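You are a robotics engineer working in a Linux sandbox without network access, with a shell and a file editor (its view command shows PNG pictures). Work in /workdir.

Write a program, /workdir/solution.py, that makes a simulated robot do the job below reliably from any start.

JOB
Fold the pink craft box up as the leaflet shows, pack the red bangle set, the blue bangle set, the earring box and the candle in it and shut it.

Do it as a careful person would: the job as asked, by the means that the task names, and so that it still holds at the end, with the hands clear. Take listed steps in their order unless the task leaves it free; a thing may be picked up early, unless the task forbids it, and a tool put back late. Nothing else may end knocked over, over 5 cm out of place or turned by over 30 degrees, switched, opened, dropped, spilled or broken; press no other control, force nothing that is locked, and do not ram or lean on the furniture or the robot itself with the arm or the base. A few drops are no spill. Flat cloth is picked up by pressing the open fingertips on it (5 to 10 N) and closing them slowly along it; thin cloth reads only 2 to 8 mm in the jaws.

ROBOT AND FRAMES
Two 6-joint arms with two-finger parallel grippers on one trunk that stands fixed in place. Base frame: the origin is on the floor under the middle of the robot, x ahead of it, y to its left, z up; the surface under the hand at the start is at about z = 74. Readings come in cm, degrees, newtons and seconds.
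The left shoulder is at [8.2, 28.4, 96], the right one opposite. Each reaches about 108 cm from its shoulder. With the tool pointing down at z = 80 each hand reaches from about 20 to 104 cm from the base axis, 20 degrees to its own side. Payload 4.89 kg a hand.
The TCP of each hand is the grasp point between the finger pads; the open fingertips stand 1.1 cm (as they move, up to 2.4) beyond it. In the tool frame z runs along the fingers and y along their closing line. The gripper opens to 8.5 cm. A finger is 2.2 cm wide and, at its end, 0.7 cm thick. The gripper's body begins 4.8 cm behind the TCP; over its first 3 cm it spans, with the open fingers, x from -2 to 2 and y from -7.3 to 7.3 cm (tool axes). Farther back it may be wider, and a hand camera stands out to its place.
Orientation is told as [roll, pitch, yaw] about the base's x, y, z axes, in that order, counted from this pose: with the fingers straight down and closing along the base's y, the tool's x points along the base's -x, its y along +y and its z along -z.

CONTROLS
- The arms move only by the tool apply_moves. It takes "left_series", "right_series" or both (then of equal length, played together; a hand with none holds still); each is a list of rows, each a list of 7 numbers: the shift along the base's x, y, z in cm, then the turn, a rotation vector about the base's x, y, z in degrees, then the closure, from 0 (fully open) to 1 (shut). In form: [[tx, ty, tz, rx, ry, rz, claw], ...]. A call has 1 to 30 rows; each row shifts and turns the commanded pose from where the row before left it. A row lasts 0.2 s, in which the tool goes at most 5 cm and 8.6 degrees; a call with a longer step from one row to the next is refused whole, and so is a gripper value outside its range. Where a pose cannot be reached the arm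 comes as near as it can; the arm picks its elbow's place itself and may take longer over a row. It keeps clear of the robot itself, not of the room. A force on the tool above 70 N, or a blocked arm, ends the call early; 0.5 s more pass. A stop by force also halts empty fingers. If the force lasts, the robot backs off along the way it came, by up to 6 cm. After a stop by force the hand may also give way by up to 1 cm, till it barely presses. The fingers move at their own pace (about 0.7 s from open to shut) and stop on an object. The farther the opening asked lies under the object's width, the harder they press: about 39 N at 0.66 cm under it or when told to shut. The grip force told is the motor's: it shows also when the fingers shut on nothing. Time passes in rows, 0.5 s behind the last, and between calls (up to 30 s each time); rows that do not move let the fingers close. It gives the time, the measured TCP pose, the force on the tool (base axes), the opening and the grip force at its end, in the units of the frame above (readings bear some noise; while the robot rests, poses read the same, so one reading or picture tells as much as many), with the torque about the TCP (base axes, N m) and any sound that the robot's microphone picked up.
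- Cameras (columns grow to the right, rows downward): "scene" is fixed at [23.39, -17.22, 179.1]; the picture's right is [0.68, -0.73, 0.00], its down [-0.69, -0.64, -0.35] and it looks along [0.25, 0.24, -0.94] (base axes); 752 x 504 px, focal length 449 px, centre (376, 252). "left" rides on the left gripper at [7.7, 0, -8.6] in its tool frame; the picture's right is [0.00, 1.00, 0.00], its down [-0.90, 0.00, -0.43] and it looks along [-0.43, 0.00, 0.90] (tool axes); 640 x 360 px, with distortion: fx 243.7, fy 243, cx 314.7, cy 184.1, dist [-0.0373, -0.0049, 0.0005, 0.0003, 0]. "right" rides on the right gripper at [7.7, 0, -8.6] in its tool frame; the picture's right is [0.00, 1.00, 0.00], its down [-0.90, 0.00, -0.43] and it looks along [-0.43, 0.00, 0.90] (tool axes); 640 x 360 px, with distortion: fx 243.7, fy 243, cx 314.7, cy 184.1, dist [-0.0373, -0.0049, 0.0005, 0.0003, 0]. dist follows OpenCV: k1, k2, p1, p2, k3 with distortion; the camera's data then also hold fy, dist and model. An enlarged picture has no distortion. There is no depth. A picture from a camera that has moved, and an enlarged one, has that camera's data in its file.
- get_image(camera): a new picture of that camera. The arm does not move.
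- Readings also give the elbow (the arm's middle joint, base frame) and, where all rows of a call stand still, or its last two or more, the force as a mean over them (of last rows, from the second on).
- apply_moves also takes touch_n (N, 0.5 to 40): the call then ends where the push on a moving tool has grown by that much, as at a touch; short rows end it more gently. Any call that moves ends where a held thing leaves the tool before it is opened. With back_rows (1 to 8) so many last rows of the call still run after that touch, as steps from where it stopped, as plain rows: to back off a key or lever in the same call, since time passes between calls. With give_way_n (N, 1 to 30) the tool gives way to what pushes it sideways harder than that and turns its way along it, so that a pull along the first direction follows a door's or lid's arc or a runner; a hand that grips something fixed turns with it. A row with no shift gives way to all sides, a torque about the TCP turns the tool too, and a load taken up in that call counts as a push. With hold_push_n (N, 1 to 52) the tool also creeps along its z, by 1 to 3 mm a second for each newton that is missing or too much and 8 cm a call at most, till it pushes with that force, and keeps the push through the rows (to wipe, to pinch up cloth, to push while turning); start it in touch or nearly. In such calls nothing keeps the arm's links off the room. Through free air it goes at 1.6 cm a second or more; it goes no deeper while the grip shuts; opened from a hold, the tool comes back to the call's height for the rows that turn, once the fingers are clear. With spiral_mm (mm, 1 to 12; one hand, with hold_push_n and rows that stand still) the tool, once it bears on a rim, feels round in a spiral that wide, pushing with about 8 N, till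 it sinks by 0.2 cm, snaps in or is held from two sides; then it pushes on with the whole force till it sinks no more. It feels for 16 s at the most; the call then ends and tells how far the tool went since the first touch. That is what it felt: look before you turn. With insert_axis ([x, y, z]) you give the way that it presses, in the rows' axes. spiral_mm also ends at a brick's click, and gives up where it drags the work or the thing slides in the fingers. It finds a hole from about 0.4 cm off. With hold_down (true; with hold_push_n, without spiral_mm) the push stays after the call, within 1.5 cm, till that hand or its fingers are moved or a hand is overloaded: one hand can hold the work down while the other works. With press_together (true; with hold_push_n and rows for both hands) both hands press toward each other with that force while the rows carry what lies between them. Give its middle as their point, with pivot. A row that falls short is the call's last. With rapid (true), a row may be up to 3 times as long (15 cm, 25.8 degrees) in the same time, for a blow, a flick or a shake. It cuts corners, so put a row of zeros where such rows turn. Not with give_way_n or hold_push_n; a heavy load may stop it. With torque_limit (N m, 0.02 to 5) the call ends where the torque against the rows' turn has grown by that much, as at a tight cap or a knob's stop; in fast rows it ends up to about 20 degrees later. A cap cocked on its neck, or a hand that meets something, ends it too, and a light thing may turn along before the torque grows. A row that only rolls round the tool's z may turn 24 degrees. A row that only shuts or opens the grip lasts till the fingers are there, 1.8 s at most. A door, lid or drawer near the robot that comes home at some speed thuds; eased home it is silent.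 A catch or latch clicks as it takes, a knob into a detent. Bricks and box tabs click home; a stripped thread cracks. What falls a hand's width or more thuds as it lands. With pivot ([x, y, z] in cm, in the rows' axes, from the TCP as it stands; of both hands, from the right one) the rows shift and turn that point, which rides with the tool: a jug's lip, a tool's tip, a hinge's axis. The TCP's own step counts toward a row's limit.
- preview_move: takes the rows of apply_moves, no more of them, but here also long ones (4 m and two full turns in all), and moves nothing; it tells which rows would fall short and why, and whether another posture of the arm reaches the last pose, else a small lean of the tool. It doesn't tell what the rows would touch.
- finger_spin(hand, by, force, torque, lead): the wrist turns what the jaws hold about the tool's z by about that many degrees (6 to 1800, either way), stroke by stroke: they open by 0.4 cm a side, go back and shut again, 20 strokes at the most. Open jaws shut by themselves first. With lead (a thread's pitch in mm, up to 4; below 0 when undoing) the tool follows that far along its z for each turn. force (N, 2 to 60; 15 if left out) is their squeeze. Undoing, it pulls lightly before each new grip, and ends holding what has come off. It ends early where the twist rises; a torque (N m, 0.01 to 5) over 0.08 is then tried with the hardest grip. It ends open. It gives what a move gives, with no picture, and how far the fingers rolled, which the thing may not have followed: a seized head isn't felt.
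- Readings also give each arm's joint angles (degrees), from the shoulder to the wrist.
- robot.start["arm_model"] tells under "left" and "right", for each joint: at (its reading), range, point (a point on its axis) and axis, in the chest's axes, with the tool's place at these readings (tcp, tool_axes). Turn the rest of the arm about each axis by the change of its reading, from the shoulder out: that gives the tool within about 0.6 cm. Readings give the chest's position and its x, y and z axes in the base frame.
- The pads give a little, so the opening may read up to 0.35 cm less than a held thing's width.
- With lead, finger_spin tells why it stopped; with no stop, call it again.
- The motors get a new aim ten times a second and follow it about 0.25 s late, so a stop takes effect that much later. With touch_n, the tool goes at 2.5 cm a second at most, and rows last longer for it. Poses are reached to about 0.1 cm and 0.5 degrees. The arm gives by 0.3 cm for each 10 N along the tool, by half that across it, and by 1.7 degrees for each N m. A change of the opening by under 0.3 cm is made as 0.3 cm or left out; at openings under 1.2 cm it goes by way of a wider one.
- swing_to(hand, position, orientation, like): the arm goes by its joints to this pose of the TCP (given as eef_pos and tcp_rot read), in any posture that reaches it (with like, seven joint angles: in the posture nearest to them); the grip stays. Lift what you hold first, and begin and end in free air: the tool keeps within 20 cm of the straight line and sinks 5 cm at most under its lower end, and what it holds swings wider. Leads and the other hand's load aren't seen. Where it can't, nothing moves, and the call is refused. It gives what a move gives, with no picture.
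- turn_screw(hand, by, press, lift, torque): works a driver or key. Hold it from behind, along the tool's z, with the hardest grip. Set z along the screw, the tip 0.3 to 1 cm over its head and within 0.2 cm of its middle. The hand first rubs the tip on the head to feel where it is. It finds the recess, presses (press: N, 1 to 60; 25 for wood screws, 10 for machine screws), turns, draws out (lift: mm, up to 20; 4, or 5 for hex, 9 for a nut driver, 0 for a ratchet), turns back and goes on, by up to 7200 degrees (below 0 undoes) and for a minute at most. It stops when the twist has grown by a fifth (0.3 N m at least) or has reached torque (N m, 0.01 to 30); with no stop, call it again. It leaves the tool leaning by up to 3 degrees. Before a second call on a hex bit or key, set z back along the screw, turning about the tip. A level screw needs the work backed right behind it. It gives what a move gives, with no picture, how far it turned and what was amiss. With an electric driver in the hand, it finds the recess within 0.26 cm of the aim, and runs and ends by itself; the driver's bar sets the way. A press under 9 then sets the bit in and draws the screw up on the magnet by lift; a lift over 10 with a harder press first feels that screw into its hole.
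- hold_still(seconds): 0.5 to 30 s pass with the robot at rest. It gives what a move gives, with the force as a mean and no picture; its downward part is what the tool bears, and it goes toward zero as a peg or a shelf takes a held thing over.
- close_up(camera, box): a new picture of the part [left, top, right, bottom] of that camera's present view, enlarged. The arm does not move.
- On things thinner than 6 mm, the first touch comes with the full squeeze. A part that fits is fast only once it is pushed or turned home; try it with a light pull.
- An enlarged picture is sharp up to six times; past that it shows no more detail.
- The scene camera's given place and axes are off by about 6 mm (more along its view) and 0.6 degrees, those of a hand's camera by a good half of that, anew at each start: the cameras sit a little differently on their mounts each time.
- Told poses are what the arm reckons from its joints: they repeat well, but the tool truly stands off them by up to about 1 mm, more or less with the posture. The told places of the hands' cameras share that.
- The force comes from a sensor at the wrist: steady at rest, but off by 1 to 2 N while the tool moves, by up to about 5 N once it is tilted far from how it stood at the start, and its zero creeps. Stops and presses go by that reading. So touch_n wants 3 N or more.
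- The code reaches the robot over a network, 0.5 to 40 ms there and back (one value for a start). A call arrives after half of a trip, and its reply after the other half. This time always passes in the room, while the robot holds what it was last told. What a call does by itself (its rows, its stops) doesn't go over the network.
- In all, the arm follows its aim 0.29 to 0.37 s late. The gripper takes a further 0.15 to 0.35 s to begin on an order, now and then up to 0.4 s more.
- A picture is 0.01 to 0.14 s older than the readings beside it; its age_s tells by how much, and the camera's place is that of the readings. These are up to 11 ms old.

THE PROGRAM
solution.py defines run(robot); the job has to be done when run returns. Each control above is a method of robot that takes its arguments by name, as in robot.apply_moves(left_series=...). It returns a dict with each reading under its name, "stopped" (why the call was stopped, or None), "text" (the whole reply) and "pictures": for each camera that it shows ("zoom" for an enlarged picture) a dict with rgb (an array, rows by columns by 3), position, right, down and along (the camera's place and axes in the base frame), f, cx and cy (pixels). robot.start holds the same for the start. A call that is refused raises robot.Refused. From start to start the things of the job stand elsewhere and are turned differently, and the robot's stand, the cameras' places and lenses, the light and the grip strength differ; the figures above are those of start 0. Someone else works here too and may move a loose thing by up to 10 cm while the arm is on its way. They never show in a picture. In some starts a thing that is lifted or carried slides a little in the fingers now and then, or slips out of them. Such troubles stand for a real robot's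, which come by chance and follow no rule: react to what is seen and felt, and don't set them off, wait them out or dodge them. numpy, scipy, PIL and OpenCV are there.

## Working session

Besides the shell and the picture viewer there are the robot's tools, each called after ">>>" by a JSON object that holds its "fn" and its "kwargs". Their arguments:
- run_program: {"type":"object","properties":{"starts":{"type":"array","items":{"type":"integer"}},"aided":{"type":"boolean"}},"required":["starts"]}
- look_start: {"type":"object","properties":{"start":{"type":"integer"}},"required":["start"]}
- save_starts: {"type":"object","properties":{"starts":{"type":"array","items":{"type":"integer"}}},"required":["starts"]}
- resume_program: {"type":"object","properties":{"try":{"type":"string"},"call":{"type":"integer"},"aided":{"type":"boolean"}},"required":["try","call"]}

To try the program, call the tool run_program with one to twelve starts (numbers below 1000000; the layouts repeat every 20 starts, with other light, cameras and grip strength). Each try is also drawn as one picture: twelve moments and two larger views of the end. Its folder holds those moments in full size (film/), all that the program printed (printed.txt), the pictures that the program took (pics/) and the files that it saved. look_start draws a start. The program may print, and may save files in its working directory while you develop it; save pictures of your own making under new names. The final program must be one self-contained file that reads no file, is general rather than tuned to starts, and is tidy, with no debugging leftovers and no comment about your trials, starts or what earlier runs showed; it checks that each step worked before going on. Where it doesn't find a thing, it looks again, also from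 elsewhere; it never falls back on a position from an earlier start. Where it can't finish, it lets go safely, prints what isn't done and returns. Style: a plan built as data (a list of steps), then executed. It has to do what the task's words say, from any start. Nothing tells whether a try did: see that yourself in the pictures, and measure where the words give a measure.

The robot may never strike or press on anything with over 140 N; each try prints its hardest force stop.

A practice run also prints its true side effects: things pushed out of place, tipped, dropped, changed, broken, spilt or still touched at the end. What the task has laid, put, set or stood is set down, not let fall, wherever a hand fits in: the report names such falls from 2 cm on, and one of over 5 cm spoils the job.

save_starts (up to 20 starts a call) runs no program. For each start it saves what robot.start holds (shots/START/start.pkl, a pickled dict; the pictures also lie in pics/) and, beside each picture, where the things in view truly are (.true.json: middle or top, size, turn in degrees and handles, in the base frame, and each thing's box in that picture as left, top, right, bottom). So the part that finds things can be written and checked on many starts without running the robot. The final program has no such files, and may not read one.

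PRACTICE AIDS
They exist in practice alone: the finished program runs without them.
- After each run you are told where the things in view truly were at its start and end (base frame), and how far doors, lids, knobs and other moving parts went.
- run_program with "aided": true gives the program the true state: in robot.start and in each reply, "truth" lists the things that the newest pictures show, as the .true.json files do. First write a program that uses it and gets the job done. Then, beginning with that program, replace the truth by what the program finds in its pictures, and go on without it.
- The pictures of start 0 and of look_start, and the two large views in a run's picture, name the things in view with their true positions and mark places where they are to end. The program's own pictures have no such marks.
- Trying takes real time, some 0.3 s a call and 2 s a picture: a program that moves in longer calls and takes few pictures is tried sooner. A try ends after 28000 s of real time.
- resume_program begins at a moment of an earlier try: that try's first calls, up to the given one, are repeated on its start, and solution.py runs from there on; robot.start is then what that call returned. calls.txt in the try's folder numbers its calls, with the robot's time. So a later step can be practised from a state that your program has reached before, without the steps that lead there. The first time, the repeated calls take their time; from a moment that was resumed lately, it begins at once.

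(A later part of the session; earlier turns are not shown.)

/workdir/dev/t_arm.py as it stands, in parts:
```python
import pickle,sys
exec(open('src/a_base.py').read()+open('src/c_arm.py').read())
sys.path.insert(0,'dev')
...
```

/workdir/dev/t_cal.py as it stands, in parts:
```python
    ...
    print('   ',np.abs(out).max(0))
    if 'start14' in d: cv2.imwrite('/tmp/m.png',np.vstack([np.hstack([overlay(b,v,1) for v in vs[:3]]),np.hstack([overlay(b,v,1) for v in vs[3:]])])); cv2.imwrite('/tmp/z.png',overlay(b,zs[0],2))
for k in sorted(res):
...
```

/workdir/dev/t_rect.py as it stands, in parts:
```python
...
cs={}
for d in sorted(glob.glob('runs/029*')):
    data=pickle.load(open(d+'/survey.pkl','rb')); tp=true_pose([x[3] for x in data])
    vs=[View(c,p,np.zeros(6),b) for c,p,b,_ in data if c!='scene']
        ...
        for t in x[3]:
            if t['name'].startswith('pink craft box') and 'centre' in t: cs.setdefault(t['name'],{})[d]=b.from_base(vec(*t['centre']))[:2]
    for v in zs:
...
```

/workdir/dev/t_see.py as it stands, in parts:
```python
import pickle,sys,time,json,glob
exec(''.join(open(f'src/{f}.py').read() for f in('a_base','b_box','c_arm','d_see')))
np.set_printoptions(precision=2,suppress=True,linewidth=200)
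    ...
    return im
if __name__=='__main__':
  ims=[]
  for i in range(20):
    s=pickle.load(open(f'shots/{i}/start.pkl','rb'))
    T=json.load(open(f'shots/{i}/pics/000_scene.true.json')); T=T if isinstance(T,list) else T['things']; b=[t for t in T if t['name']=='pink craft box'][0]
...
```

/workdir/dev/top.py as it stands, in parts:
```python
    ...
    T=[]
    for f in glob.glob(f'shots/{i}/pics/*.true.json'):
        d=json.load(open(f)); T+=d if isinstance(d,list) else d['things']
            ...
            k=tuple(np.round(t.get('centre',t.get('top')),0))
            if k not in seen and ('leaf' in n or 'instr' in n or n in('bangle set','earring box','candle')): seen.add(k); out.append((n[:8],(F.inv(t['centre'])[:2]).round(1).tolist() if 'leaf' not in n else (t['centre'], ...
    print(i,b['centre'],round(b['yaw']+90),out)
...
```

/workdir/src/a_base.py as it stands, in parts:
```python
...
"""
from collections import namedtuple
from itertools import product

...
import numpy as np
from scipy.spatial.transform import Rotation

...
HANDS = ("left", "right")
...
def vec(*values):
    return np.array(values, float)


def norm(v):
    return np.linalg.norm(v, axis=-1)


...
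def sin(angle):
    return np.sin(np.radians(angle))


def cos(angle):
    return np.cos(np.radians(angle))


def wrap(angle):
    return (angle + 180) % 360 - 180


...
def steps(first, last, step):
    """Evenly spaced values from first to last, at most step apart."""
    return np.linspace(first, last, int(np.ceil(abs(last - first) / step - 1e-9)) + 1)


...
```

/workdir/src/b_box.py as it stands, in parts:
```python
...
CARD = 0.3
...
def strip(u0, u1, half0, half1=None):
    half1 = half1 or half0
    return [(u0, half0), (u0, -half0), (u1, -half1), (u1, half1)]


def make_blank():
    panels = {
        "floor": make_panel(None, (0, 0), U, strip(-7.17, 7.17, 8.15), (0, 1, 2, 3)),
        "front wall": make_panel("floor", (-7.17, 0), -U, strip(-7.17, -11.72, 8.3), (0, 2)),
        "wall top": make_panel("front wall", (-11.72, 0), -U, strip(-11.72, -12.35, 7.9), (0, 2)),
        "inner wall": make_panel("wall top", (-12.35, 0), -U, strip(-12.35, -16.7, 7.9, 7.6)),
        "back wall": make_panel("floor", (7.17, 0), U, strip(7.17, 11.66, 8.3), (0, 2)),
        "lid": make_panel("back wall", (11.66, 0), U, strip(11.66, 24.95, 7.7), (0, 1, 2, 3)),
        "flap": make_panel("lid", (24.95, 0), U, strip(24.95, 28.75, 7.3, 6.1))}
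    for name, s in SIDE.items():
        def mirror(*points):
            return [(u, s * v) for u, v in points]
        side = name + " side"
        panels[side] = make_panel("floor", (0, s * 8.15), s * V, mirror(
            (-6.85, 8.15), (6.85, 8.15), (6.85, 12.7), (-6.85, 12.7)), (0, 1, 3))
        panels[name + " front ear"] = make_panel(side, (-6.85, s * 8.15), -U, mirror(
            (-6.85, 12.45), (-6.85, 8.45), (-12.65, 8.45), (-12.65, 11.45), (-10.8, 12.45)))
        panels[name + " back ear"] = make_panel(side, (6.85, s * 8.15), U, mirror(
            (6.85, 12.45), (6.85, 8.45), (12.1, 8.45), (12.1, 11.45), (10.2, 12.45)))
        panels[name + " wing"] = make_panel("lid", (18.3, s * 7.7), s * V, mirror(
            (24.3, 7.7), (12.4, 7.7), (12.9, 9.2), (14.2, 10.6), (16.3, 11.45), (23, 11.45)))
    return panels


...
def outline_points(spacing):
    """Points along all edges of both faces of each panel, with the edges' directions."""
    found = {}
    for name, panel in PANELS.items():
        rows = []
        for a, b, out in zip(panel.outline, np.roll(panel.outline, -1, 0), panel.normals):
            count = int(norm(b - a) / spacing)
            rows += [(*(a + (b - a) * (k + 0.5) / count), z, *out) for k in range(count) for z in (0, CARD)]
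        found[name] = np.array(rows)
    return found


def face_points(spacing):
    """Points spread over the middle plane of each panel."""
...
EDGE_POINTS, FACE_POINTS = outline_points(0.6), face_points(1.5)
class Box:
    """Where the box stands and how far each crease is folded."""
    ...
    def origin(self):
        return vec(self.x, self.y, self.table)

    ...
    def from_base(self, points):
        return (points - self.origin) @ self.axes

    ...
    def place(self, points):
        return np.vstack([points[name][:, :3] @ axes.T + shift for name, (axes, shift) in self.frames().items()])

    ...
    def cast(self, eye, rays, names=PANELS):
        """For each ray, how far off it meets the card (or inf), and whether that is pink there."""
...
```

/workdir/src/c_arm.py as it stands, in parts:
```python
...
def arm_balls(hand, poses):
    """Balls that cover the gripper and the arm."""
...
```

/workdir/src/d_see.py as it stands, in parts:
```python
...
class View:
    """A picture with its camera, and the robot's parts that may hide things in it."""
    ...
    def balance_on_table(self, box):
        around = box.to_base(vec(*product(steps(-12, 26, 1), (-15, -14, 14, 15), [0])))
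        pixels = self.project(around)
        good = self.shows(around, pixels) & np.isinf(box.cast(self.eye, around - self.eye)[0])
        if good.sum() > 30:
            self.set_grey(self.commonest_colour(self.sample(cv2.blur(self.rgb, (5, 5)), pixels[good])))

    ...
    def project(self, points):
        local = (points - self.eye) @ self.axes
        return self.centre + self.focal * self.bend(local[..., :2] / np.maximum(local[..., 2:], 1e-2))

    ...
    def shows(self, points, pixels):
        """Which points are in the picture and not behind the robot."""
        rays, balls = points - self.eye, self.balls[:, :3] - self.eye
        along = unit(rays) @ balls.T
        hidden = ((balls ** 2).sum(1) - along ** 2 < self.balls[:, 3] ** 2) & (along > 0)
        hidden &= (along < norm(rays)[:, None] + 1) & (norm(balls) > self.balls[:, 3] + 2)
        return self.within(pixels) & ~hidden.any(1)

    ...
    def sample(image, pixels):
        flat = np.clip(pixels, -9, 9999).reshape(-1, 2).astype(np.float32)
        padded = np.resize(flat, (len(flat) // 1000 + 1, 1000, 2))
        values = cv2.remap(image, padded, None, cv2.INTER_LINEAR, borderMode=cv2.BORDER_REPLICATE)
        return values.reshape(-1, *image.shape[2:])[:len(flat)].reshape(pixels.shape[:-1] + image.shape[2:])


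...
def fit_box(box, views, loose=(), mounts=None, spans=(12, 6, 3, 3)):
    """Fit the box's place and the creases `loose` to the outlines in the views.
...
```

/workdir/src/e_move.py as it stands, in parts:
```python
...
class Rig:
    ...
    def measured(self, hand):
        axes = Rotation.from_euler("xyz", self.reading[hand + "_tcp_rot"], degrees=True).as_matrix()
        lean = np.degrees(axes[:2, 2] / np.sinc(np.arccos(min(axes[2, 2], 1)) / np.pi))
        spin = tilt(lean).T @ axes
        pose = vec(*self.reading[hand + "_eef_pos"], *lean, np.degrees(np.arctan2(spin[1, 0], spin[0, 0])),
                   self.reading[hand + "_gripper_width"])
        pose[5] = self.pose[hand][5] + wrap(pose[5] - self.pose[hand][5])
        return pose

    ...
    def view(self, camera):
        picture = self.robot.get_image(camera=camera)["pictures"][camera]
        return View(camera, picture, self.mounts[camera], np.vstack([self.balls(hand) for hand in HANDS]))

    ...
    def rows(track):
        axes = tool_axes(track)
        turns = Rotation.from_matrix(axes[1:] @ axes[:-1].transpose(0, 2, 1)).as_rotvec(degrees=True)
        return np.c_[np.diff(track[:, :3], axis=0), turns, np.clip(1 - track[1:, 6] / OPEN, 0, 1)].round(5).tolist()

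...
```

```bash
cd /workdir; for r in 023 024 026 028; do echo == $r; grep -v '^STOP' runs/${r}_start5/printed.txt | sed -e "s/[']//g" -e 's/[LR]\(front\|back\) ear: [0-9.]*,\? \?//g' -e 's/\(left\|right\) \(front\|back\) ear: [0-9.]*,\? \?//g' | cut -c1-200 | head -26; done
```

```text
== 023
None {wall top: 68.6, inner wall: 111.4, front wall: 90.5, back wall: 0.9, Lside: 91.7, Rside: 91.8} [50.36 -9.04] 4.5 [1]
    right t 230.2 pos [43.61 -9.6  78.56] cmd [43.53 -9.58 78.66] F [3.3, -0.7, -0.7] [3.56, -0.56, -1.04] w 0.91
      {wall top: 68.3, inner wall: 111.7, front wall: 90.1, back wall: 0.9, right side: 92.0, left side: 91.7}
16.8
    right t 232.6 pos [43.58 -9.61 78.39] cmd [43.53 -9.58 78.16] F [-0.8, -1.9, 10.2] [-0.58, -2.07, 10.08] w 0.91
      {wall top: 68.7, inner wall: 111.3, front wall: 90.1, back wall: 0.7, right side: 92.0, left side: 91.7}
16.9
    right t 235.0 pos [43.55 -9.59 78.32] cmd [43.53 -9.58 77.66] F [-1.2, -3.1, 20.9] [-0.95, -3.37, 21.18] w 0.91
      {wall top: 70.0, inner wall: 110.1, front wall: 90.1, back wall: 0.6, left side: 91.7, right side: 92.0}
17.0
    right t 237.5 pos [43.56 -9.56 77.84] cmd [43.53 -9.58 77.16] F [-2.0, -0.5, 21.7] [-2.1, -0.45, 21.72] w 0.91
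      {wall top: 71.2, inner wall: 109.0, front wall: 90.0, left side: 91.7, right side: 92.0}
16.4
    right t 239.9 pos [43.55 -9.56 77.36] cmd [43.53 -9.58 76.66] F [-2.3, -0.7, 21.6] [-2.19, -0.76, 21.76] w 0.91
      {inner wall: 108.3, front wall: 89.9, wall top: 71.9, left side: 91.7, right side: 92.0}
17.3
    right t 242.3 pos [43.56 -9.56 76.87] cmd [43.53 -9.58 76.16] F [-2.7, -1.0, 21.3] [-2.74, -1.06, 21.5] w 0.91
      {inner wall: 107.9, front wall: 89.9, wall top: 72.3, left side: 91.7, right side: 92.0}
17.2
end {wall top: 71.7, inner wall: 106.9, front wall: 89.7, Rside: 92.0, Lside: 91.8} [50.36 -9.04] 4.5 [0]
end2 {wall top: 71.7, inner wall: 106.9, front wall: 89.7, Rside: 91.9, Lside: 91.2} [50.26 -9.06] 4.5 [0]
== 024
None {wall top: 71.7, inner wall: 106.9, front wall: 89.7, Rside: 91.9, Lside: 91.2} [50.26 -9.06] 4.5 [0]
    right t 259.4 pos [ 43.74 -13.03  78.18] cmd [ 43.7  -13.08  78.11] F [-0.8, -0.9, 0.7] [-0.48, -0.72, 0.51] w 0.91
None {wall top: 72.1, inner wall: 108.1, front wall: 89.9, Rside: 91.2, Lside: 89.5, } [50.26 -9.06] 4.5 [0]
    left t 263.8 pos [43.2  -3.11 81.59] cmd [43.17 -3.1  81.24] F [-1.3, 0.7, 9.0] [-1.23, 0.87, 9.2] w 0.0
      {wall top: 72.1, inner wall: 108.1, front wall: 89.9, right side: 90.2, left side: 88.4, }
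    left t 266.2 pos [43.24 -3.11 81.56] cmd [43.17 -3.1  80.74] F [-3.4, 1.9, 21.9] [-3.49, 2.14, 21.97] w 0.0
      {wall top: 72.2, inner wall: 108.0, front wall: 90.3, left side: 88.4, right side: 89.6, }
    left t 269.3 pos [43.25 -3.12 81.53] cmd [43.17 -3.1  80.24] F [-2.5, 2.7, 30.8] [-2.69, 2.54, 31.03] w 0.0
      {wall top: 75.1, inner wall: 105.2, front wall: 90.4, left side: 88.6, right side: 89.4, }
SOUND heard: click, click
    left t 271.7 pos [43.31 -3.12 81.46] cmd [43.17 -3.1  79.74] F [-4.3, 3.6, 42.9] [-4.4, 3.58, 42.9] w 0.0
      {wall top: 79.8, inner wall: 100.7, front wall: 90.5, left side: 88.8, right side: 89.4, }
    left t 274.1 pos [43.35 -3.12 81.33] cmd [43.17 -3.1  79.74] F [-2.3, 3.1, 39.1] [-2.36, 3.0, 39.24] w 0.0
      {wall top: 93.7, front wall: 90.6, inner wall: 86.9, left side: 89.7, right side: 89.7, }
end {wall top: 92.6, front wall: 89.4, inner wall: 86.5, Lside: 89.7, Rside: 89.7, } [50.22 -9.12] 4.1 [0]
== 026
None {Llid wing: 96.6, Rlid wing: 6.5, lid flap: 66.5, Lside: 89.3, Rside: 89.3, wall top: 90.4} [45.39 -9.53] 4.2 [0]
    left t 444.4 pos [64.51 -4.17 76.91] cmd [64.5  -4.16 76.99] F [-10.9, 3.6, 37.9] [-8.32, 3.08, 28.71] w 0.0
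None {Llid wing: 96.6, lid flap: 66.5, Rlid wing: 6.5, Lside: 89.3, Rside: 89.3} [45.39 -9.53] 4.2 [0]
pre 3.25 10.622826528256905 3.5637982784629836
pre 3.131141326412845 13.293775330564012 3.5275154489877503
end [ 0.44 -6.35  2.2 ]
None {Llid wing: 96.6, Rlid wing: 30.3, lid flap: 66.5, Rside: 89.3, Lside: 89.3} [45.43 -9.53] 4.2 [0]
    right t 469.6 pos [ 65.37 -14.35  76.9 ] cmd [ 65.34 -14.46  76.63] F [-1.6, -2.0, 6.5] [-1.42, -2.14, 6.68] w 0.0
over-1 {Rlid wing: 171.9, Llid wing: 96.5, lid flap: 66.5, Rside: 89.2, Lside: 89.2} [45.48 -9.52] 4.0 [0]
None {Llid wing: 96.5, lid flap: 66.5, Rlid wing: 93.1, Lside: 89.2, Rside: 89.2} [45.49 -9.53] 4.0 [0]
None {Llid wing: 96.5, lid flap: 66.5, Rlid wing: 93.1, Lside: 89.2, Rside: 89.2} [45.49 -9.53] 4.2 [0]
    left t 487.0 pos [45.06 -6.61 76.91] cmd [45.07 -6.62 77.  ] F [-3.6, 2.3, 24.1] [-3.34, 2.22, 20.78] w 0.0
None {Lside: 89.2, inner wall: 88.7, wall top: 90.4, front wall: 89.3, Rside: 89.2, Rlid wing: 93.1, lid flap: 66.5} [45.49 -9.52] 4.0 [0]
    right t 492.4 pos [71.69 -7.69 77.9 ] cmd [71.73 -7.67 77.87] F [1.2, 1.2, 0.1] [0.95, 0.6, -0.1] w 0.29
    right t 495.2 pos [63.67 -8.3  91.14] cmd [63.69 -8.24 91.18] F [-0.3, -1.7, -2.2]  w 0.29
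l45 {lid flap: 52.5, Lside: 89.2, inner wall: 88.7, wall top: 90.4, front wall: 89.3, lid: 10.9, back wall: 39.7, Rside: 89.2} [45.5  -9.52] 4.1 [0]
    right t 497.8 pos [48.09 -9.45 94.57] cmd [48.12 -9.34 94.62] F [3.0, 1.3, -2.2]  w 0.29
l90 {lid flap: 37.8, Lside: 89.2, inner wall: 88.8, wall top: 90.3, front wall: 89.3, back wall: 88.6, lid: 9.4, Llid wing: 93.8, } [45.54 -9.58] 3.9 [0]
lfree {Lside: 89.2, inner wall: 88.8, wall top: 90.3, front wall: 89.3, back wall: 34.6, Rside: 89.2, lid flap: 54.7} [45.54 -9.58] 3.9 [0]
end {wall top: 90.3, Rlid wing: 93.1, Lside: 89.2, lid flap: 54.7, front wall: 89.3, inner wall: 88.8, Rside: 89.2, } [45.54 -9.56] 3.8 [0]
== 028
None {lid flap: 65.0, wall top: 90.3, back wall: 90.6, lid: 67.1, front wall: 89.3, inner wall: 88.8, } [45.47 -9.53] 3.6 [0]
    left t 531.2 pos [38.45 -9.97 82.58] cmd [38.49 -9.97 82.52] F [-2.6, 0.4, 0.5]  w 8.51
      {lid flap: 96.8, wall top: 90.3, back wall: 87.9, lid: 70.5, front wall: 89.3, inner wall: 88.8, }
    right t 533.4 pos [51.58 -9.19 80.07] cmd [51.51 -9.15 79.99] F [2.0, 1.2, 4.3]  w 6.04
    left t 533.4 pos [ 38.04 -10.    79.92] cmd [ 38.1  -10.    79.91] F [-2.5, 0.2, -0.5]  w 8.47
      {wall top: 90.3, lid flap: 94.4, front wall: 89.3, inner wall: 88.8, back wall: 87.7, lid: 82.9, }
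      {front wall: 89.3, inner wall: 88.8, wall top: 90.3, lid flap: 93.2, back wall: 88.2, lid: 83.6, }
d1 {front wall: 89.3, inner wall: 88.8, wall top: 90.3, lid flap: 93.2, back wall: 88.2, lid: 83.6, } [45.47 -9.53] 3.6 [0]
    right t 539.2 pos [51.37 -9.19 79.99] cmd [51.36 -9.16 80.  ] F [0.6, 0.3, 1.6]  w 6.0
    left t 539.2 pos [ 36.72 -10.03  76.7 ] cmd [ 36.69 -10.09  76.62] F [-0.6, -0.8, 0.9]  w 8.47
      {front wall: 89.3, inner wall: 88.8, wall top: 90.3, lid flap: 89.1, back wall: 87.6, lid: 90.1, }
    right t 540.2 pos [51.29 -9.18 79.83] cmd [51.28 -9.17 79.74] F [0.4, 0.1, 3.6]  w 6.04
    left t 540.2 pos [ 36.72 -10.02  76.7 ] cmd [ 36.69 -10.09  76.62] F [-0.1, -0.4, 0.2]  w 8.47
d2 {front wall: 89.4, inner wall: 88.8, lid flap: 86.5, wall top: 90.3, back wall: 87.9, lid: 93.3, } [45.47 -9.53] 3.6 [0]
free {front wall: 89.3, inner wall: 88.8, lid flap: 86.1, wall top: 90.3, lid: 93.5, back wall: 87.3, Llid wing: 93.8} [45.47 -9.53] 3.6 [0]
      {front wall: 89.3, inner wall: 88.8, lid flap: 86.1, wall top: 90.3, lid: 93.5, back wall: 87.3, left lid wing: 93.8}
free2 {front wall: 89.3, inner wall: 88.8, lid flap: 86.1, wall top: 90.3, lid: 93.5, back wall: 87.3, Llid wing: 93.8} [45.47 -9.53] 3.6 [0]
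      {front wall: 89.3, inner wall: 88.8, lid flap: 86.1, wall top: 90.3, lid: 93.5, back wall: 87.3, left lid wing: 93.8}
```

```bash
cd /workdir; python - <<'E'
import re
p='src/b_box.py'; s=open(p).read()
s=s.replace('strip(7.17, 11.66, 8.3)','strip(7.17, 11.66, 8.15)')
s=s.replace('(24.3, 7.7), (12.4, 7.7), (12.9, 9.2), (14.2, 10.6), (16.3, 11.45), (23, 11.45)))','(24.3, 7.7), (12.3, 7.7), (12.7, 8.8), (13.5, 9.7), (14.7, 10.6), (16.4, 11.45), (23, 11.45)))')
s=s.replace('''        found[name] = np.array(rows)
    return found


def face_points''','''        rows = np.array(rows)
        on_tab = (rows[:, 0] < -16.6) & (abs(abs(rows[:, 1]) - 4.5) < 2)
        found[name] = rows[~on_tab]
    return found


def face_points''')
s=s.replace("for k in range(count) for z in (0, CARD)]","for k in range(count) for z in (0, CARD)\n                     if count < 5 or 0 < k < count - 1]")
open(p,'w').write(s)
p='src/a_base.py'; s=open(p).read()
s=s.replace("from collections import namedtuple\n","import re\nfrom collections import namedtuple\n").replace("from scipy.spatial","from scipy.optimize import least_squares\nfrom scipy.spatial")
open(p,'w').write(s)
E
mv src/e_move.py src/f_move.py; mv src/f_job.py src/g_job.py
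cat > src/e_gift.py <<'E'
# ----------------------------------------------------------------------------- the gifts
# A gift's outline is a rounded rectangle. It is coloured all over, except for what shows
# inside a `wall` at the top and down to the share `hollow` of its height.

Kind = namedtuple("Kind", "length width height corner wall hollow hue spread")
KINDS = {"red bangle set": Kind(5.6, 5.6, 1.8, 2.8, 0.35, 1, 356, 20),
         "blue bangle set": Kind(5.6, 5.6, 1.8, 2.8, 0.35, 1, 226, 22),
         "earring box": Kind(5.2, 4.0, 1.9, 0.1, 9, 0, 181, 20),
         "candle": Kind(4.8, 4.8, 1.8, 2.4, 0.4, 0, 36, 15)}
LEVELS = np.linspace(1, 0, 5)


def colour_map(view, kind):
    """How much each pixel has the gift's colour, from 0 to 1."""
    hue, saturation, value = cv2.split(cv2.cvtColor(cv2.GaussianBlur(view.colour, (0, 0), 0.7), cv2.COLOR_RGB2HSV))
    chroma = saturation * value / (value + 12)
    least = np.where(abs(wrap(hue - 350)) < 30, 0.4, 0.22).astype(np.float32)
    return np.clip((chroma - least) / 0.15, 0, 1) * np.clip((kind.spread - abs(wrap(hue - kind.hue))) / 5, 0, 1)


class Gift:
    """A gift's place: its middle, the way its length points and the height of its foot."""

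    def __init__(self, kind, x, y, yaw, foot):
        self.kind, self.at, self.yaw, self.foot = kind, vec(x, y), yaw, foot
        self.round = kind.length == kind.width

    def distance(self, points):
        """How far points (x, y) are outside the outline."""
        kind, axes = self.kind, vec((cos(self.yaw), -sin(self.yaw)), (sin(self.yaw), cos(self.yaw)))
        over = abs((points - self.at) @ axes) - vec(kind.length, kind.width) / 2 + kind.corner
        return norm(np.maximum(over, 0)) + np.minimum(over.max(-1), 0) - kind.corner

    def balls(self):
        """Balls that fill the gift."""
        grid = vec(*product(steps(-2, 2, 0.8), repeat=2)) + self.at
        grid = grid[self.distance(grid) < -0.5]
        return np.c_[grid, np.full(len(grid), self.foot + 1), np.full(len(grid), 1.0)]

    def cover(self, crossings, blur):
        """How much of its colour shows along rays, given where these cross its levels."""
        distance = self.distance(crossings)
        through = distance[1 - LEVELS <= self.kind.hollow].max(0) + self.kind.wall
        return np.clip(0.5 + np.minimum(-distance.min(0), through) / blur, 0, 1)

    def window(self, view, colour, box):
        """The unhidden pixels around the gift: level crossings, colours, and area for each."""
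        around = vec(*product(steps(-4.5, 4.5, 0.2), steps(-4.5, 4.5, 0.2), [0]))
        points = around[norm(around) < 4.5] + vec(*self.at, self.foot + self.kind.height / 2)
        points = points[view.shows(points, view.project(points))]
        points = points[box.cast(view.eye, points - view.eye)[0] > 1]
        heights = self.foot + self.kind.height * LEVELS
        share = (heights[:, None] - view.eye[2]) / (points[:, 2] - view.eye[2])
        return (view.eye + share[..., None] * (points - view.eye))[..., :2], view.sample(colour, view.project(points))


def fit_gift(gift, views, colours, box):
    """Fit a gift to the views. Returns it and how well its colour agrees, from 0 to 1."""
    def placed(values):
        return Gift(gift.kind, values[0], values[1], 20 * values[2], gift.foot)

    for blur in (0.8, 0.25):
        windows = [gift.window(view, colour, box) for view, colour in zip(views, colours)]
        crossings, seen = np.hstack([w[0] for w in windows]), np.hstack([w[1] for w in windows])
        if len(seen) < 400:
            return gift, 0.0
        yaws = [gift.yaw] if gift.round or blur < 0.5 else steps(0, 165, 15)
        start = min((vec(*gift.at, yaw / 20) for yaw in yaws),
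                    key=lambda values: abs(placed(values).cover(crossings, blur) - seen).sum())
        step = least_squares(lambda d: np.r_[placed(start + d).cover(crossings, blur) - seen, 0.1 * d],
                             np.zeros(3), diff_step=None, method="lm", max_nfev=40).x
        gift = placed(start + step)
    cover = gift.cover(crossings, blur)
    return gift, np.minimum(cover, seen).sum() / max(np.maximum(cover, seen).sum(), 150)


def find_gift(kind, views, box, near, reach):
    """The best match for a gift within `reach` of a point, and how well it agrees."""
    colours, guesses = [colour_map(view, kind) for view in views], []
    for view, colour in zip(views, colours):
        mask = cv2.morphologyEx((colour > 0.5).astype(np.uint8), cv2.MORPH_CLOSE, np.ones((3, 3)))
        mask = cv2.dilate(mask, np.ones((7, 7)))
        stats = cv2.connectedComponentsWithStats(mask)[2][1:]
        rays = view.rays(stats[:, :2] + stats[:, 2:4] / 2)
        lengths = (box.table + 1 - view.eye[2]) / np.minimum(rays[:, 2], -0.05)
        spots, sizes = (view.eye + lengths[:, None] * rays)[:, :2], (stats[:, 2:4].max(1) - 6) * lengths / view.focal[0]
        for spot in spots[(sizes > 3.2) & (sizes < 14) & (norm(spots - near) < reach)]:
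            if all(norm(spot - other) > 1.5 for other in guesses):
                guesses.append(spot)
    found = [(None, 0.0)]
    for spot in guesses:
        inside = (abs(box.from_base(vec(*spot, 0))[:2]) < 7).all()
        found.append(fit_gift(Gift(kind, *spot, 0, box.table + CARD * inside), views, colours, box))
    return max(found, key=lambda f: f[1])


E
cat > dev/t_gift.py <<'E'
import pickle,sys,time,json,glob
exec(''.join(open(f'src/{f}.py').read() for f in('a_base','b_box','c_arm','d_see','e_gift')))
np.set_printoptions(precision=2,suppress=True,linewidth=200)
def truths(i):
    T=[]
    for f in glob.glob(f'shots/{i}/pics/*.true.json'):
        d=json.load(open(f)); T+=d if isinstance(d,list) else d['things']
    return T
def report(g,sc,T,name):
    c=[t for t in T if t['name'] in name]
    if g is None: return name[:4]+' NONE'
    t=min(c,key=lambda t:norm(g.at-t['centre'][:2]))
    return f"{name[:4]} {g.at-t['centre'][:2]} {'' if g.round else round((g.yaw-t['yaw']+90)%180-90,1)} {sc:.2f}"
if __name__=='__main__':
  for i in range(20):
    s=pickle.load(open(f'shots/{i}/start.pkl','rb')); T=truths(i); b=[t for t in T if t['name']=='pink craft box'][0]
    balls=np.vstack([arm_balls(h,vec(*s[h+'_eef_pos'],0,0,0,8.5)[None])[0] for h in HANDS])
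    vs=[View(c,s['pictures'][c],np.zeros(6),balls) for c in('left','right','scene')]
    box=Box(*b['centre'][:2],b['yaw']+90,74.)
    for v in vs: v.balance_on_table(box)
    m={c:np.zeros(6) for c in('left','right','scene')}; fit_box(box,vs,mounts=m)
    t=time.time(); print(i,' | '.join(report(*find_gift(k,vs,box,box.origin[:2],50),T,n) for n,k in KINDS.items()),round(time.time()-t,2))
  for d in sorted(glob.glob('runs/029*')):
    i=int(d.split('start')[1]); T=truths(i); b=[t for t in T if t['name']=='pink craft box'][0]; box=Box(*b['centre'][:2],b['yaw']+90,74.)
    data=pickle.load(open(d+'/survey.pkl','rb')); vs=[View(c,p,np.zeros(6),b) for c,p,b,_ in data if c!='scene']; vs=[v for v in vs if any(v.dist)]
    for v in vs: v.balance_on_table(box)
    m={c:np.zeros(6) for c in HANDS}; box,sh,ag=fit_box(box,vs,mounts=m)
    t=time.time(); print(d,' | '.join(report(*find_gift(k,vs,box,box.origin[:2],50),T,n) for n,k in KINDS.items()),round(time.time()-t,2))
    if i==3:
        cv2.imwrite('/tmp/m.png',np.vstack([np.hstack([np.clip(v.colour[...,::-1],0,255)]+[255*np.dstack([colour_map(v,KINDS['blue bangle set'])+colour_map(v,KINDS['earring box']),colour_map(v,KINDS['candle'])+colour_map(v,KINDS['earring box']),colour_map(v,KINDS['red bangle set'])+colour_map(v,KINDS['candle'])])]) for v in vs[1:4]]))
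E
python dev/t_gift.py
```

```text
0 red  [-0.4  -0.33]  0.22 | blue [-0.56 -0.25]  0.40 | earr [-0.22  0.  ] -0.5 0.90 | cand [-0.63 -0.19]  0.32 6.97
1 red  NONE | blue [-0.16 -0.28]  0.40 | earr [-0.34 -0.21] 1.1 0.87 | cand [-0.31 -0.44]  0.45 7.32
2 red  [ 0.34 -0.18]  0.29 | blue [ 0.32 -0.13]  0.63 | earr [0.2  0.04] -0.3 0.87 | cand [ 0.2  -0.38]  0.70 12.1
3 red  NONE | blue [-0.05 -0.08]  0.42 | earr [ 0.08 -0.05] 0.4 0.89 | cand [-0.02 -0.04]  0.32 5.63
4 red  [-0.14 -0.29]  0.24 | blue [ 0.06 -0.4 ]  0.53 | earr [-0.04 -0.26] -0.6 0.90 | cand [ 0.07 -0.45]  0.49 10.53
5 red  NONE | blue [ 0.2  -0.15]  0.51 | earr [ 0.29 -0.11] 0.9 0.87 | cand [ 0.11 -0.02]  0.56 5.68
6 red  [-1.34  4.92]  0.11 | blue [ 0.06 -0.11]  0.59 | earr [-0.06  0.01] -0.6 0.90 | cand [-0.11 -0.04]  0.56 6.68
7 red  [0.21 0.03]  0.32 | blue [0.14 0.03]  0.60 | earr [0.14 0.09] -1.5 0.90 | cand [ 0.16 -0.16]  0.63 4.34
8 red  [-0.45 -0.84]  0.20 | blue [-0.33 -0.37]  0.53 | earr [-0.3  -0.38] 0.3 0.91 | cand [-0.35 -0.49]  0.46 5.57
9 red  [0.15 0.45]  0.30 | blue [0.02 0.04]  0.70 | earr [0.07 0.24] -0.6 0.93 | cand [-0.12 -0.01]  0.78 3.66
10 red  NONE | blue [-0.06 -0.25]  0.59 | earr [-0.24 -0.1 ] -0.3 0.92 | cand [-0.14 -0.35]  0.43 5.09
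11 red  NONE | blue [0.1  0.14]  0.60 | earr [0.27 0.18] 0.2 0.95 | cand [0.15 0.13]  0.57 5.38
12 red  NONE | blue [-0.18 -0.39]  0.59 | earr [-0.08 -0.26] -0.4 0.91 | cand [-0.26 -0.3 ]  0.60 4.42
13 red  [-1.84  0.91]  0.02 | blue [-0.12 -0.15]  0.55 | earr [-0.09 -0.01] 0.1 0.89 | cand [-0.28 -0.1 ]  0.43 8.71
14 red  NONE | blue [-0.01 -0.32]  0.55 | earr [ 0.29 -0.02] -0.0 0.90 | cand [-0.07 -0.23]  0.39 4.88
15 red  [-0.09 -0.21]  0.29 | blue [ 0.02 -0.33]  0.61 | earr [-0.04 -0.2 ] -0.3 0.92 | cand [-0.2  -0.01]  0.71 5.3
16 red  [-0.1  -0.07]  0.28 | blue [ 0.06 -0.24]  0.59 | earr [-0.02 -0.04] 0.3 0.88 | cand [-0.02 -0.14]  0.64 9.95
17 red  [-3.46  2.98]  0.11 | blue [-0.66 -0.38]  0.27 | earr [-0.3   0.19] 0.7 0.90 | cand [-0.25 -0.11]  0.64 3.41
18 red  NONE | blue [-0.24 -0.34]  0.57 | earr [-0.2  -0.26] 0.1 0.91 | cand [-0.3   0.04]  0.58 6.79
19 red  [-0.07 -0.04]  0.27 | blue [-0.07  0.06]  0.52 | earr [-0.16  0.28] 0.3 0.90 | cand [-0.02  0.13]  0.49 16.43
runs/029_start10 red  [-0.12  0.3 ]  0.39 | blue [ 0.05 -0.09]  0.68 | earr [-0.01  0.38] -0.6 0.92 | cand [-0.06 -0.  ]  0.82 11.5
runs/029_start14 red  [-0.02  0.08]  0.38 | blue [-0.   -0.43]  0.69 | earr [0.09 0.06] 0.1 0.92 | cand [ 0.02 -0.18]  0.66 11.5
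runs/029_start17 red  [-0.04  0.43]  0.39 | blue [-0.05  0.05]  0.65 | earr [0.29 0.35] -0.2 0.92 | cand [-14.45  -9.89]  0.69 8.9
runs/029_start3 red  [0.08 0.1 ]  0.37 | blue [ 0.18 -0.14]  0.65 | earr [0.35 0.12] -0.2 0.86 | cand [0.11 0.01]  0.67 10.58
runs/029_start4 red  [-0.26  0.34]  0.42 | blue [0.23 0.03]  0.65 | earr [-0.09  0.34] -0.3 0.57 | cand [ 0.34 -0.33]  0.77 10.09
runs/029_start7 red  [0.17 0.08]  0.37 | blue [ 0.17 -0.04]  0.68 | earr [0.27 0.25] -0.9 0.92 | cand [ 0.24 -0.16]  0.75 7.81[ WARN:0@197.679] global loadsave.cpp:1063 imwrite_ Unsupported depth image for selected encoder is fallbacked to CV_8U.
```

View /tmp/m.png

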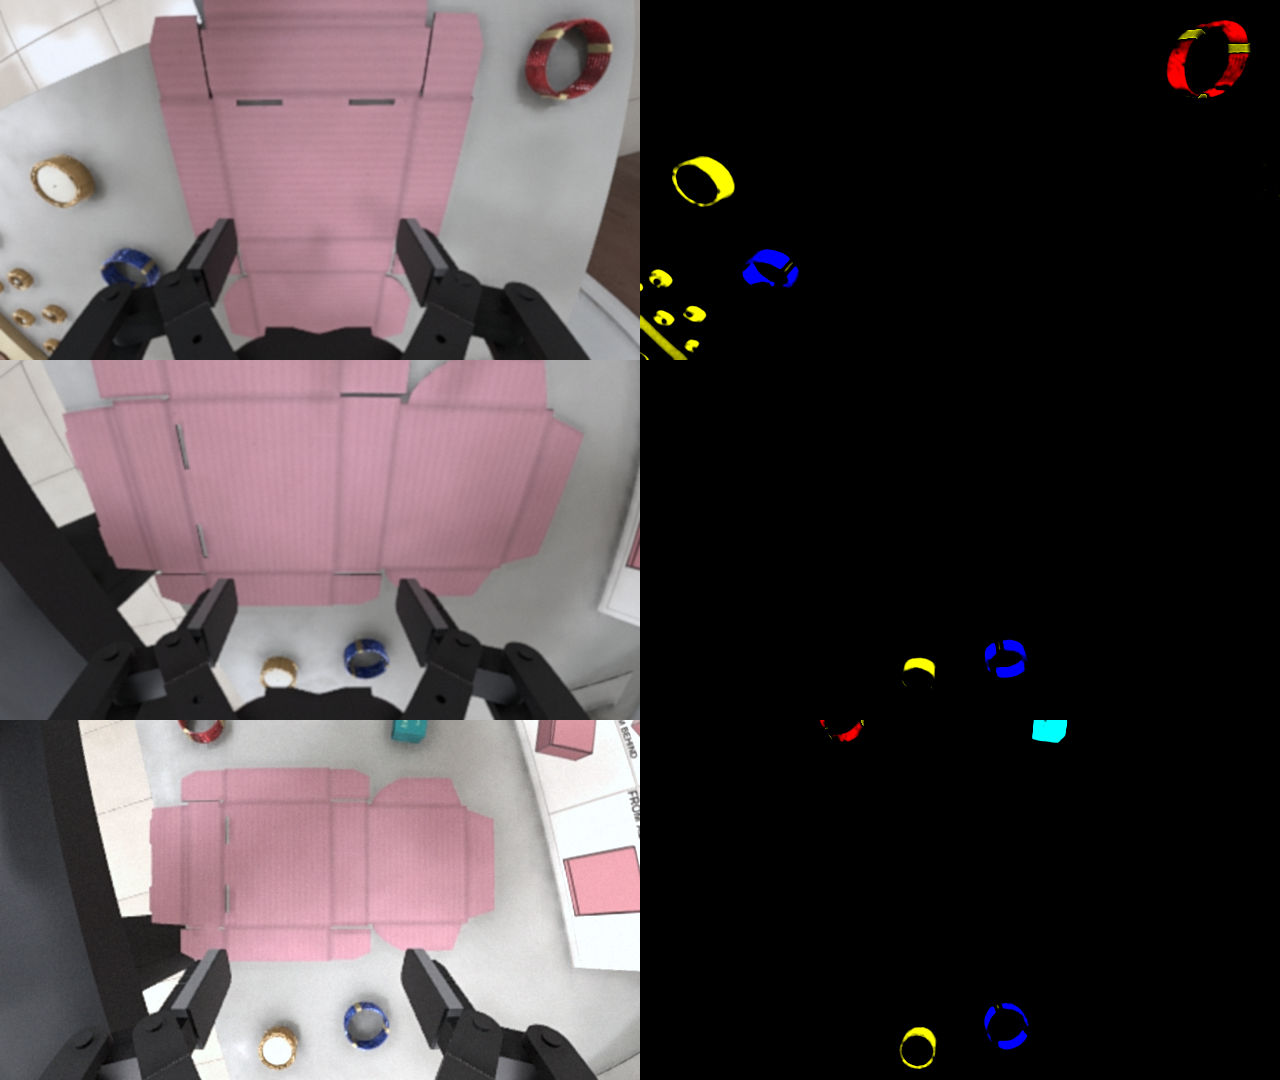

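```bash
cd /workdir; cat > dev/t_col.py <<'E'
exec(open('dev/t_gift.py').read().split("if __name__")[0])
def hsv(v): return cv2.cvtColor(cv2.GaussianBlur(v.colour,(0,0),.7),cv2.COLOR_RGB2HSV)
for d in sorted(glob.glob('runs/029*')):
    i=int(d.split('start')[1]); T=truths(i); b=[t for t in T if t['name']=='pink craft box'][0]; box=Box(*b['centre'][:2],b['yaw']+90,74.)
    data=pickle.load(open(d+'/survey.pkl','rb')); vs=[View(c,p,np.zeros(6),b) for c,p,b,_ in data if c!='scene']; vs=[v for v in vs if any(v.dist)]
    for v in vs: v.balance_on_table(box)
    m={c:np.zeros(6) for c in HANDS}; box,sh,ag=fit_box(box,vs,mounts=m); box.table=74
    R={}
    for v in vs:
        H=hsv(v); P=box.place(FACE_POINTS); px=v.project(P); R.setdefault('pink',[]).append(v.sample(H,px[v.shows(P,px)].round()))
        for t in {tuple(t['centre']):t for t in T if t['name'] in('bangle set','candle','earring box')}.values():
            n=t['name']; n=n if n!='bangle set' else 'red bangle set' if t['centre'][1]>b['centre'][1] else 'blue bangle set'
            g=Gift(KINDS[n],*t['centre'][:2],t['yaw'],74); cr,_=g.window(v,H[...,0],box)
            if cr.shape[1]<100: continue
            pts=np.c_[cr[2],np.full(cr.shape[1],74.9)][g.cover(cr,.4)>.99]
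            R.setdefault(n,[]).append(v.sample(H,v.project(pts).round()) if len(pts) else np.zeros((0,3)))
    for n,r in R.items():
        r=np.vstack(r); h0=KINDS[n].hue if n in KINDS else 350; r[:,0]=h0+wrap(r[:,0]-h0)
        print(i,n[:4],*[np.percentile(r[:,k],[10,30,50,90,98]).round(2 if k==1 else 0) for k in range(3)])
for f in('runs/024_start5/in0.pkl','runs/024_start5/in2.pkl','runs/027_start5/s2.pkl'):
    v=View('left',pickle.load(open(f,'rb')),np.zeros(6),np.zeros((0,4))); H=hsv(v).reshape(-1,3); H=H[(abs(wrap(H[:,0]-345))<30)&(H[:,1]>.15)&(H[:,2]>45)]; H[:,0]=350+wrap(H[:,0]-350)
    print(f,*[np.percentile(H[:,k],[2,10,50,90,98,99.8]).round(2 if k==1 else 0) for k in range(3)])
E
python dev/t_col.py
```

```text
10 pink [336. 339. 341. 345. 347.] [0.24 0.25 0.25 0.28 0.28] [141. 160. 176. 204. 215.]
10 red  [356. 357. 358. 386. 400.] [0.34 0.47 0.54 0.64 0.69] [ 67.  84.  98. 142. 171.]
10 earr [181. 183. 184. 185. 186.] [0.41 0.55 0.59 0.67 0.68] [ 82.  97. 129. 140. 150.]
10 cand [32. 33. 34. 35. 36.] [0.42 0.46 0.47 0.49 0.56] [109. 128. 136. 154. 180.]
10 blue [227. 228. 229. 392. 403.] [0.18 0.43 0.54 0.66 0.7 ] [ 64.  83.  99. 148. 177.]
14 pink [336. 339. 340. 345. 347.] [0.23 0.24 0.25 0.27 0.28] [155. 171. 186. 218. 238.]
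14 red  [353. 356. 357. 384. 399.] [0.29 0.43 0.53 0.67 0.73] [ 71.  89. 105. 156. 184.]
14 blue [227. 228. 229. 357. 403.] [0.18 0.43 0.53 0.63 0.66] [ 64.  74.  85. 131. 159.]
14 earr [180. 184. 184. 186. 187.] [0.44 0.56 0.61 0.68 0.69] [104. 132. 155. 177. 191.]
14 cand [32. 33. 34. 35. 37.] [0.3  0.43 0.46 0.49 0.5 ] [108. 122. 137. 174. 221.]
17 pink [341. 342. 342. 347. 349.] [0.24 0.25 0.25 0.28 0.29] [142. 161. 175. 199. 212.]
17 red  [356. 358. 359. 398. 402.] [0.19 0.37 0.5  0.63 0.66] [ 63.  82.  94. 127. 147.]
17 blue [227. 228. 229. 274. 403.] [0.19 0.43 0.52 0.64 0.67] [ 65.  84.  96. 138. 176.]
17 earr [179. 183. 184. 185. 185.] [0.37 0.56 0.59 0.68 0.69] [ 83.  98. 126. 143. 156.]
17 cand [-122.  -45.    0.   34.  206.] [0.01 0.04 0.06 0.37 0.45] [ 31.  38.  40. 119. 162.]
3 pink [339. 341. 342. 346. 348.] [0.24 0.25 0.25 0.27 0.28] [152. 170. 182. 217. 239.]
3 red  [356. 357. 358. 385. 403.] [0.32 0.46 0.53 0.62 0.67] [ 72.  97. 116. 166. 202.]
3 blue [227. 228. 229. 252. 402.] [0.18 0.39 0.52 0.66 0.72] [ 57.  78. 103. 161. 202.]
3 earr [180. 183. 184. 186. 209.] [0.35 0.51 0.57 0.65 0.67] [ 87. 114. 122. 154. 169.]
3 cand [32. 33. 34. 35. 36.] [0.32 0.41 0.46 0.49 0.5 ] [103. 118. 132. 182. 214.]
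4 pink [340. 341. 342. 344. 346.] [0.23 0.24 0.25 0.26 0.27] [170. 186. 200. 231. 249.]
4 red  [356. 358. 359. 388. 400.] [0.32 0.44 0.54 0.65 0.69] [ 77.  98. 113. 150. 183.]
4 earr [180. 181. 184. 257. 336.] [0.04 0.24 0.45 0.66 0.68] [ 43.  71. 100. 148. 152.]
4 blue [227. 229. 230. 362. 403.] [0.15 0.36 0.49 0.63 0.67] [ 71.  87. 101. 168. 211.]
4 cand [33. 34. 35. 37. 40.] [0.28 0.4  0.45 0.48 0.49] [126. 139. 153. 203. 233.]
7 pink [339. 340. 342. 346. 349.] [0.24 0.25 0.25 0.28 0.29] [139. 158. 172. 204. 222.]
7 red  [355. 357. 358. 390. 402.] [0.28 0.42 0.53 0.64 0.67] [ 73.  91. 105. 150. 183.]
7 blue [227. 228. 230. 257. 401.] [0.17 0.42 0.52 0.67 0.73] [ 56.  78.  95. 135. 172.]
7 earr [180. 183. 184. 186. 187.] [0.41 0.55 0.59 0.68 0.69] [ 83. 120. 147. 161. 172.]
7 cand [32. 33. 34. 35. 36.] [0.34 0.42 0.47 0.51 0.53] [ 79.  90.  99. 157. 190.]
runs/024_start5/in0.pkl [347. 349. 351. 353. 357. 365.] [0.27 0.31 0.32 0.38 0.42 0.64] [ 50.  63. 103. 137. 146. 169.]
runs/024_start5/in2.pkl [347. 348. 351. 353. 358. 366.] [0.25 0.3  0.32 0.38 0.42 0.66] [ 52.  68. 111. 146. 156. 167.]
runs/027_start5/s2.pkl [343. 345. 349. 351. 359. 375.] [0.19 0.29 0.31 0.45 0.53 0.59] [ 48.  55.  87. 110. 142. 219.]
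```

```bash
cd /workdir; python - <<'E'
exec(open('dev/t_gift.py').read().split("if __name__")[0])
ims=[]
for i in (17,8,14,0):
    s=pickle.load(open(f'shots/{i}/start.pkl','rb'))
    v=View('scene',s['pictures']['scene'],np.zeros(6),np.zeros((0,4)))
    xs=np.arange(85,20,-1/8); ys=np.arange(-8,-75,-1/8); G=np.stack([*np.meshgrid(xs,ys,indexing='ij'),np.full((len(xs),len(ys)),74.5)],-1)
    ims.append(np.clip(v.sample(v.colour,v.project(G))[...,::-1],0,255).astype(np.uint8))
data=pickle.load(open('runs/029_start17/survey.pkl','rb'))
a=np.hstack(ims[:3]); b=np.hstack([cv2.resize(data[k][1]['rgb'][...,::-1],(a.shape[1]//2,452)) for k in (4,5)])
cv2.imwrite('/tmp/m.png',np.vstack([a,b]))
E
```

```text
(no output)
```

View /tmp/m.png

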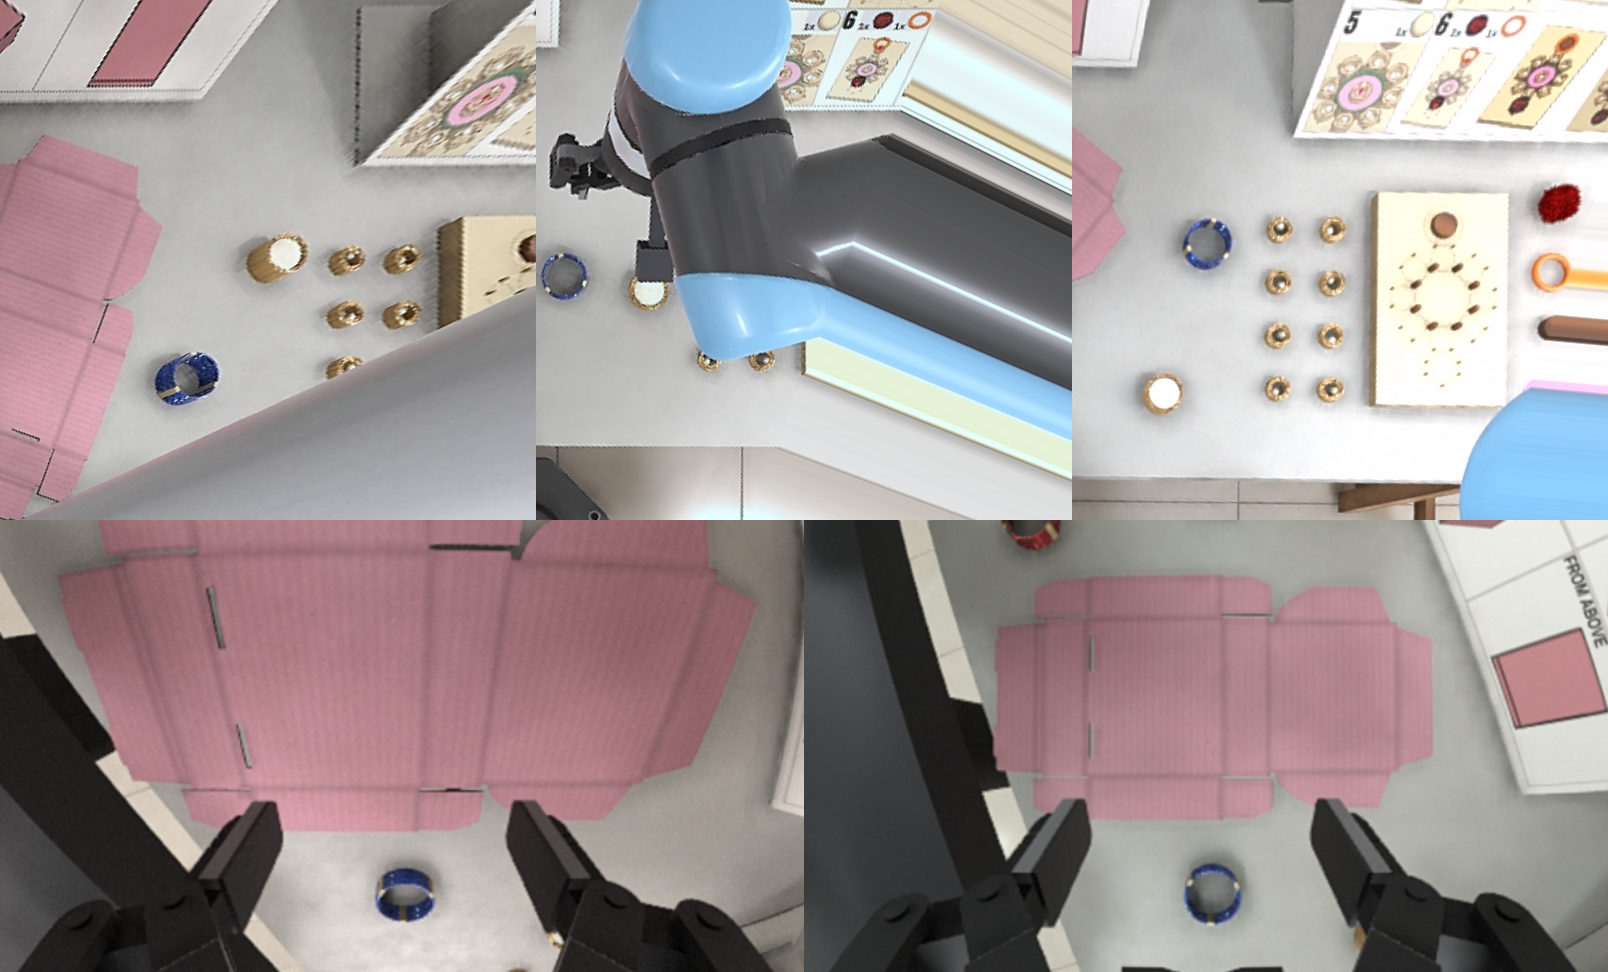

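```bash
cd /workdir; python - <<'E'
exec(open('dev/t_gift.py').read().split("if __name__")[0])
ims=[]
for i in range(20):
    s=pickle.load(open(f'shots/{i}/start.pkl','rb')); T=truths(i)
    v=View('scene',s['pictures']['scene'],np.zeros(6),np.zeros((0,4))); sc=4
    xs=np.arange(100,15,-1/sc); ys=np.arange(42,-58,-1/sc); G=np.stack([*np.meshgrid(xs,ys,indexing='ij'),np.full((len(xs),len(ys)),74.)],-1)
    im=np.clip(v.sample(v.colour,v.project(G))[...,::-1],0,255).astype(np.uint8).copy()
    for t in T:
        if t['name'] in('bangle set','candle','earring box'): cv2.circle(im,(int((42-t['centre'][1])*sc),int((100-t['centre'][0])*sc)),int(7.3*sc),(0,255,0),1)
    cv2.putText(im,str(i),(8,20),0,.7,(0,255,255),2); ims.append(im)
cv2.imwrite('/tmp/m.png',np.vstack([np.hstack(ims[r*5:r*5+5]) for r in range(4)]))
E
```

```text
(no output)
```

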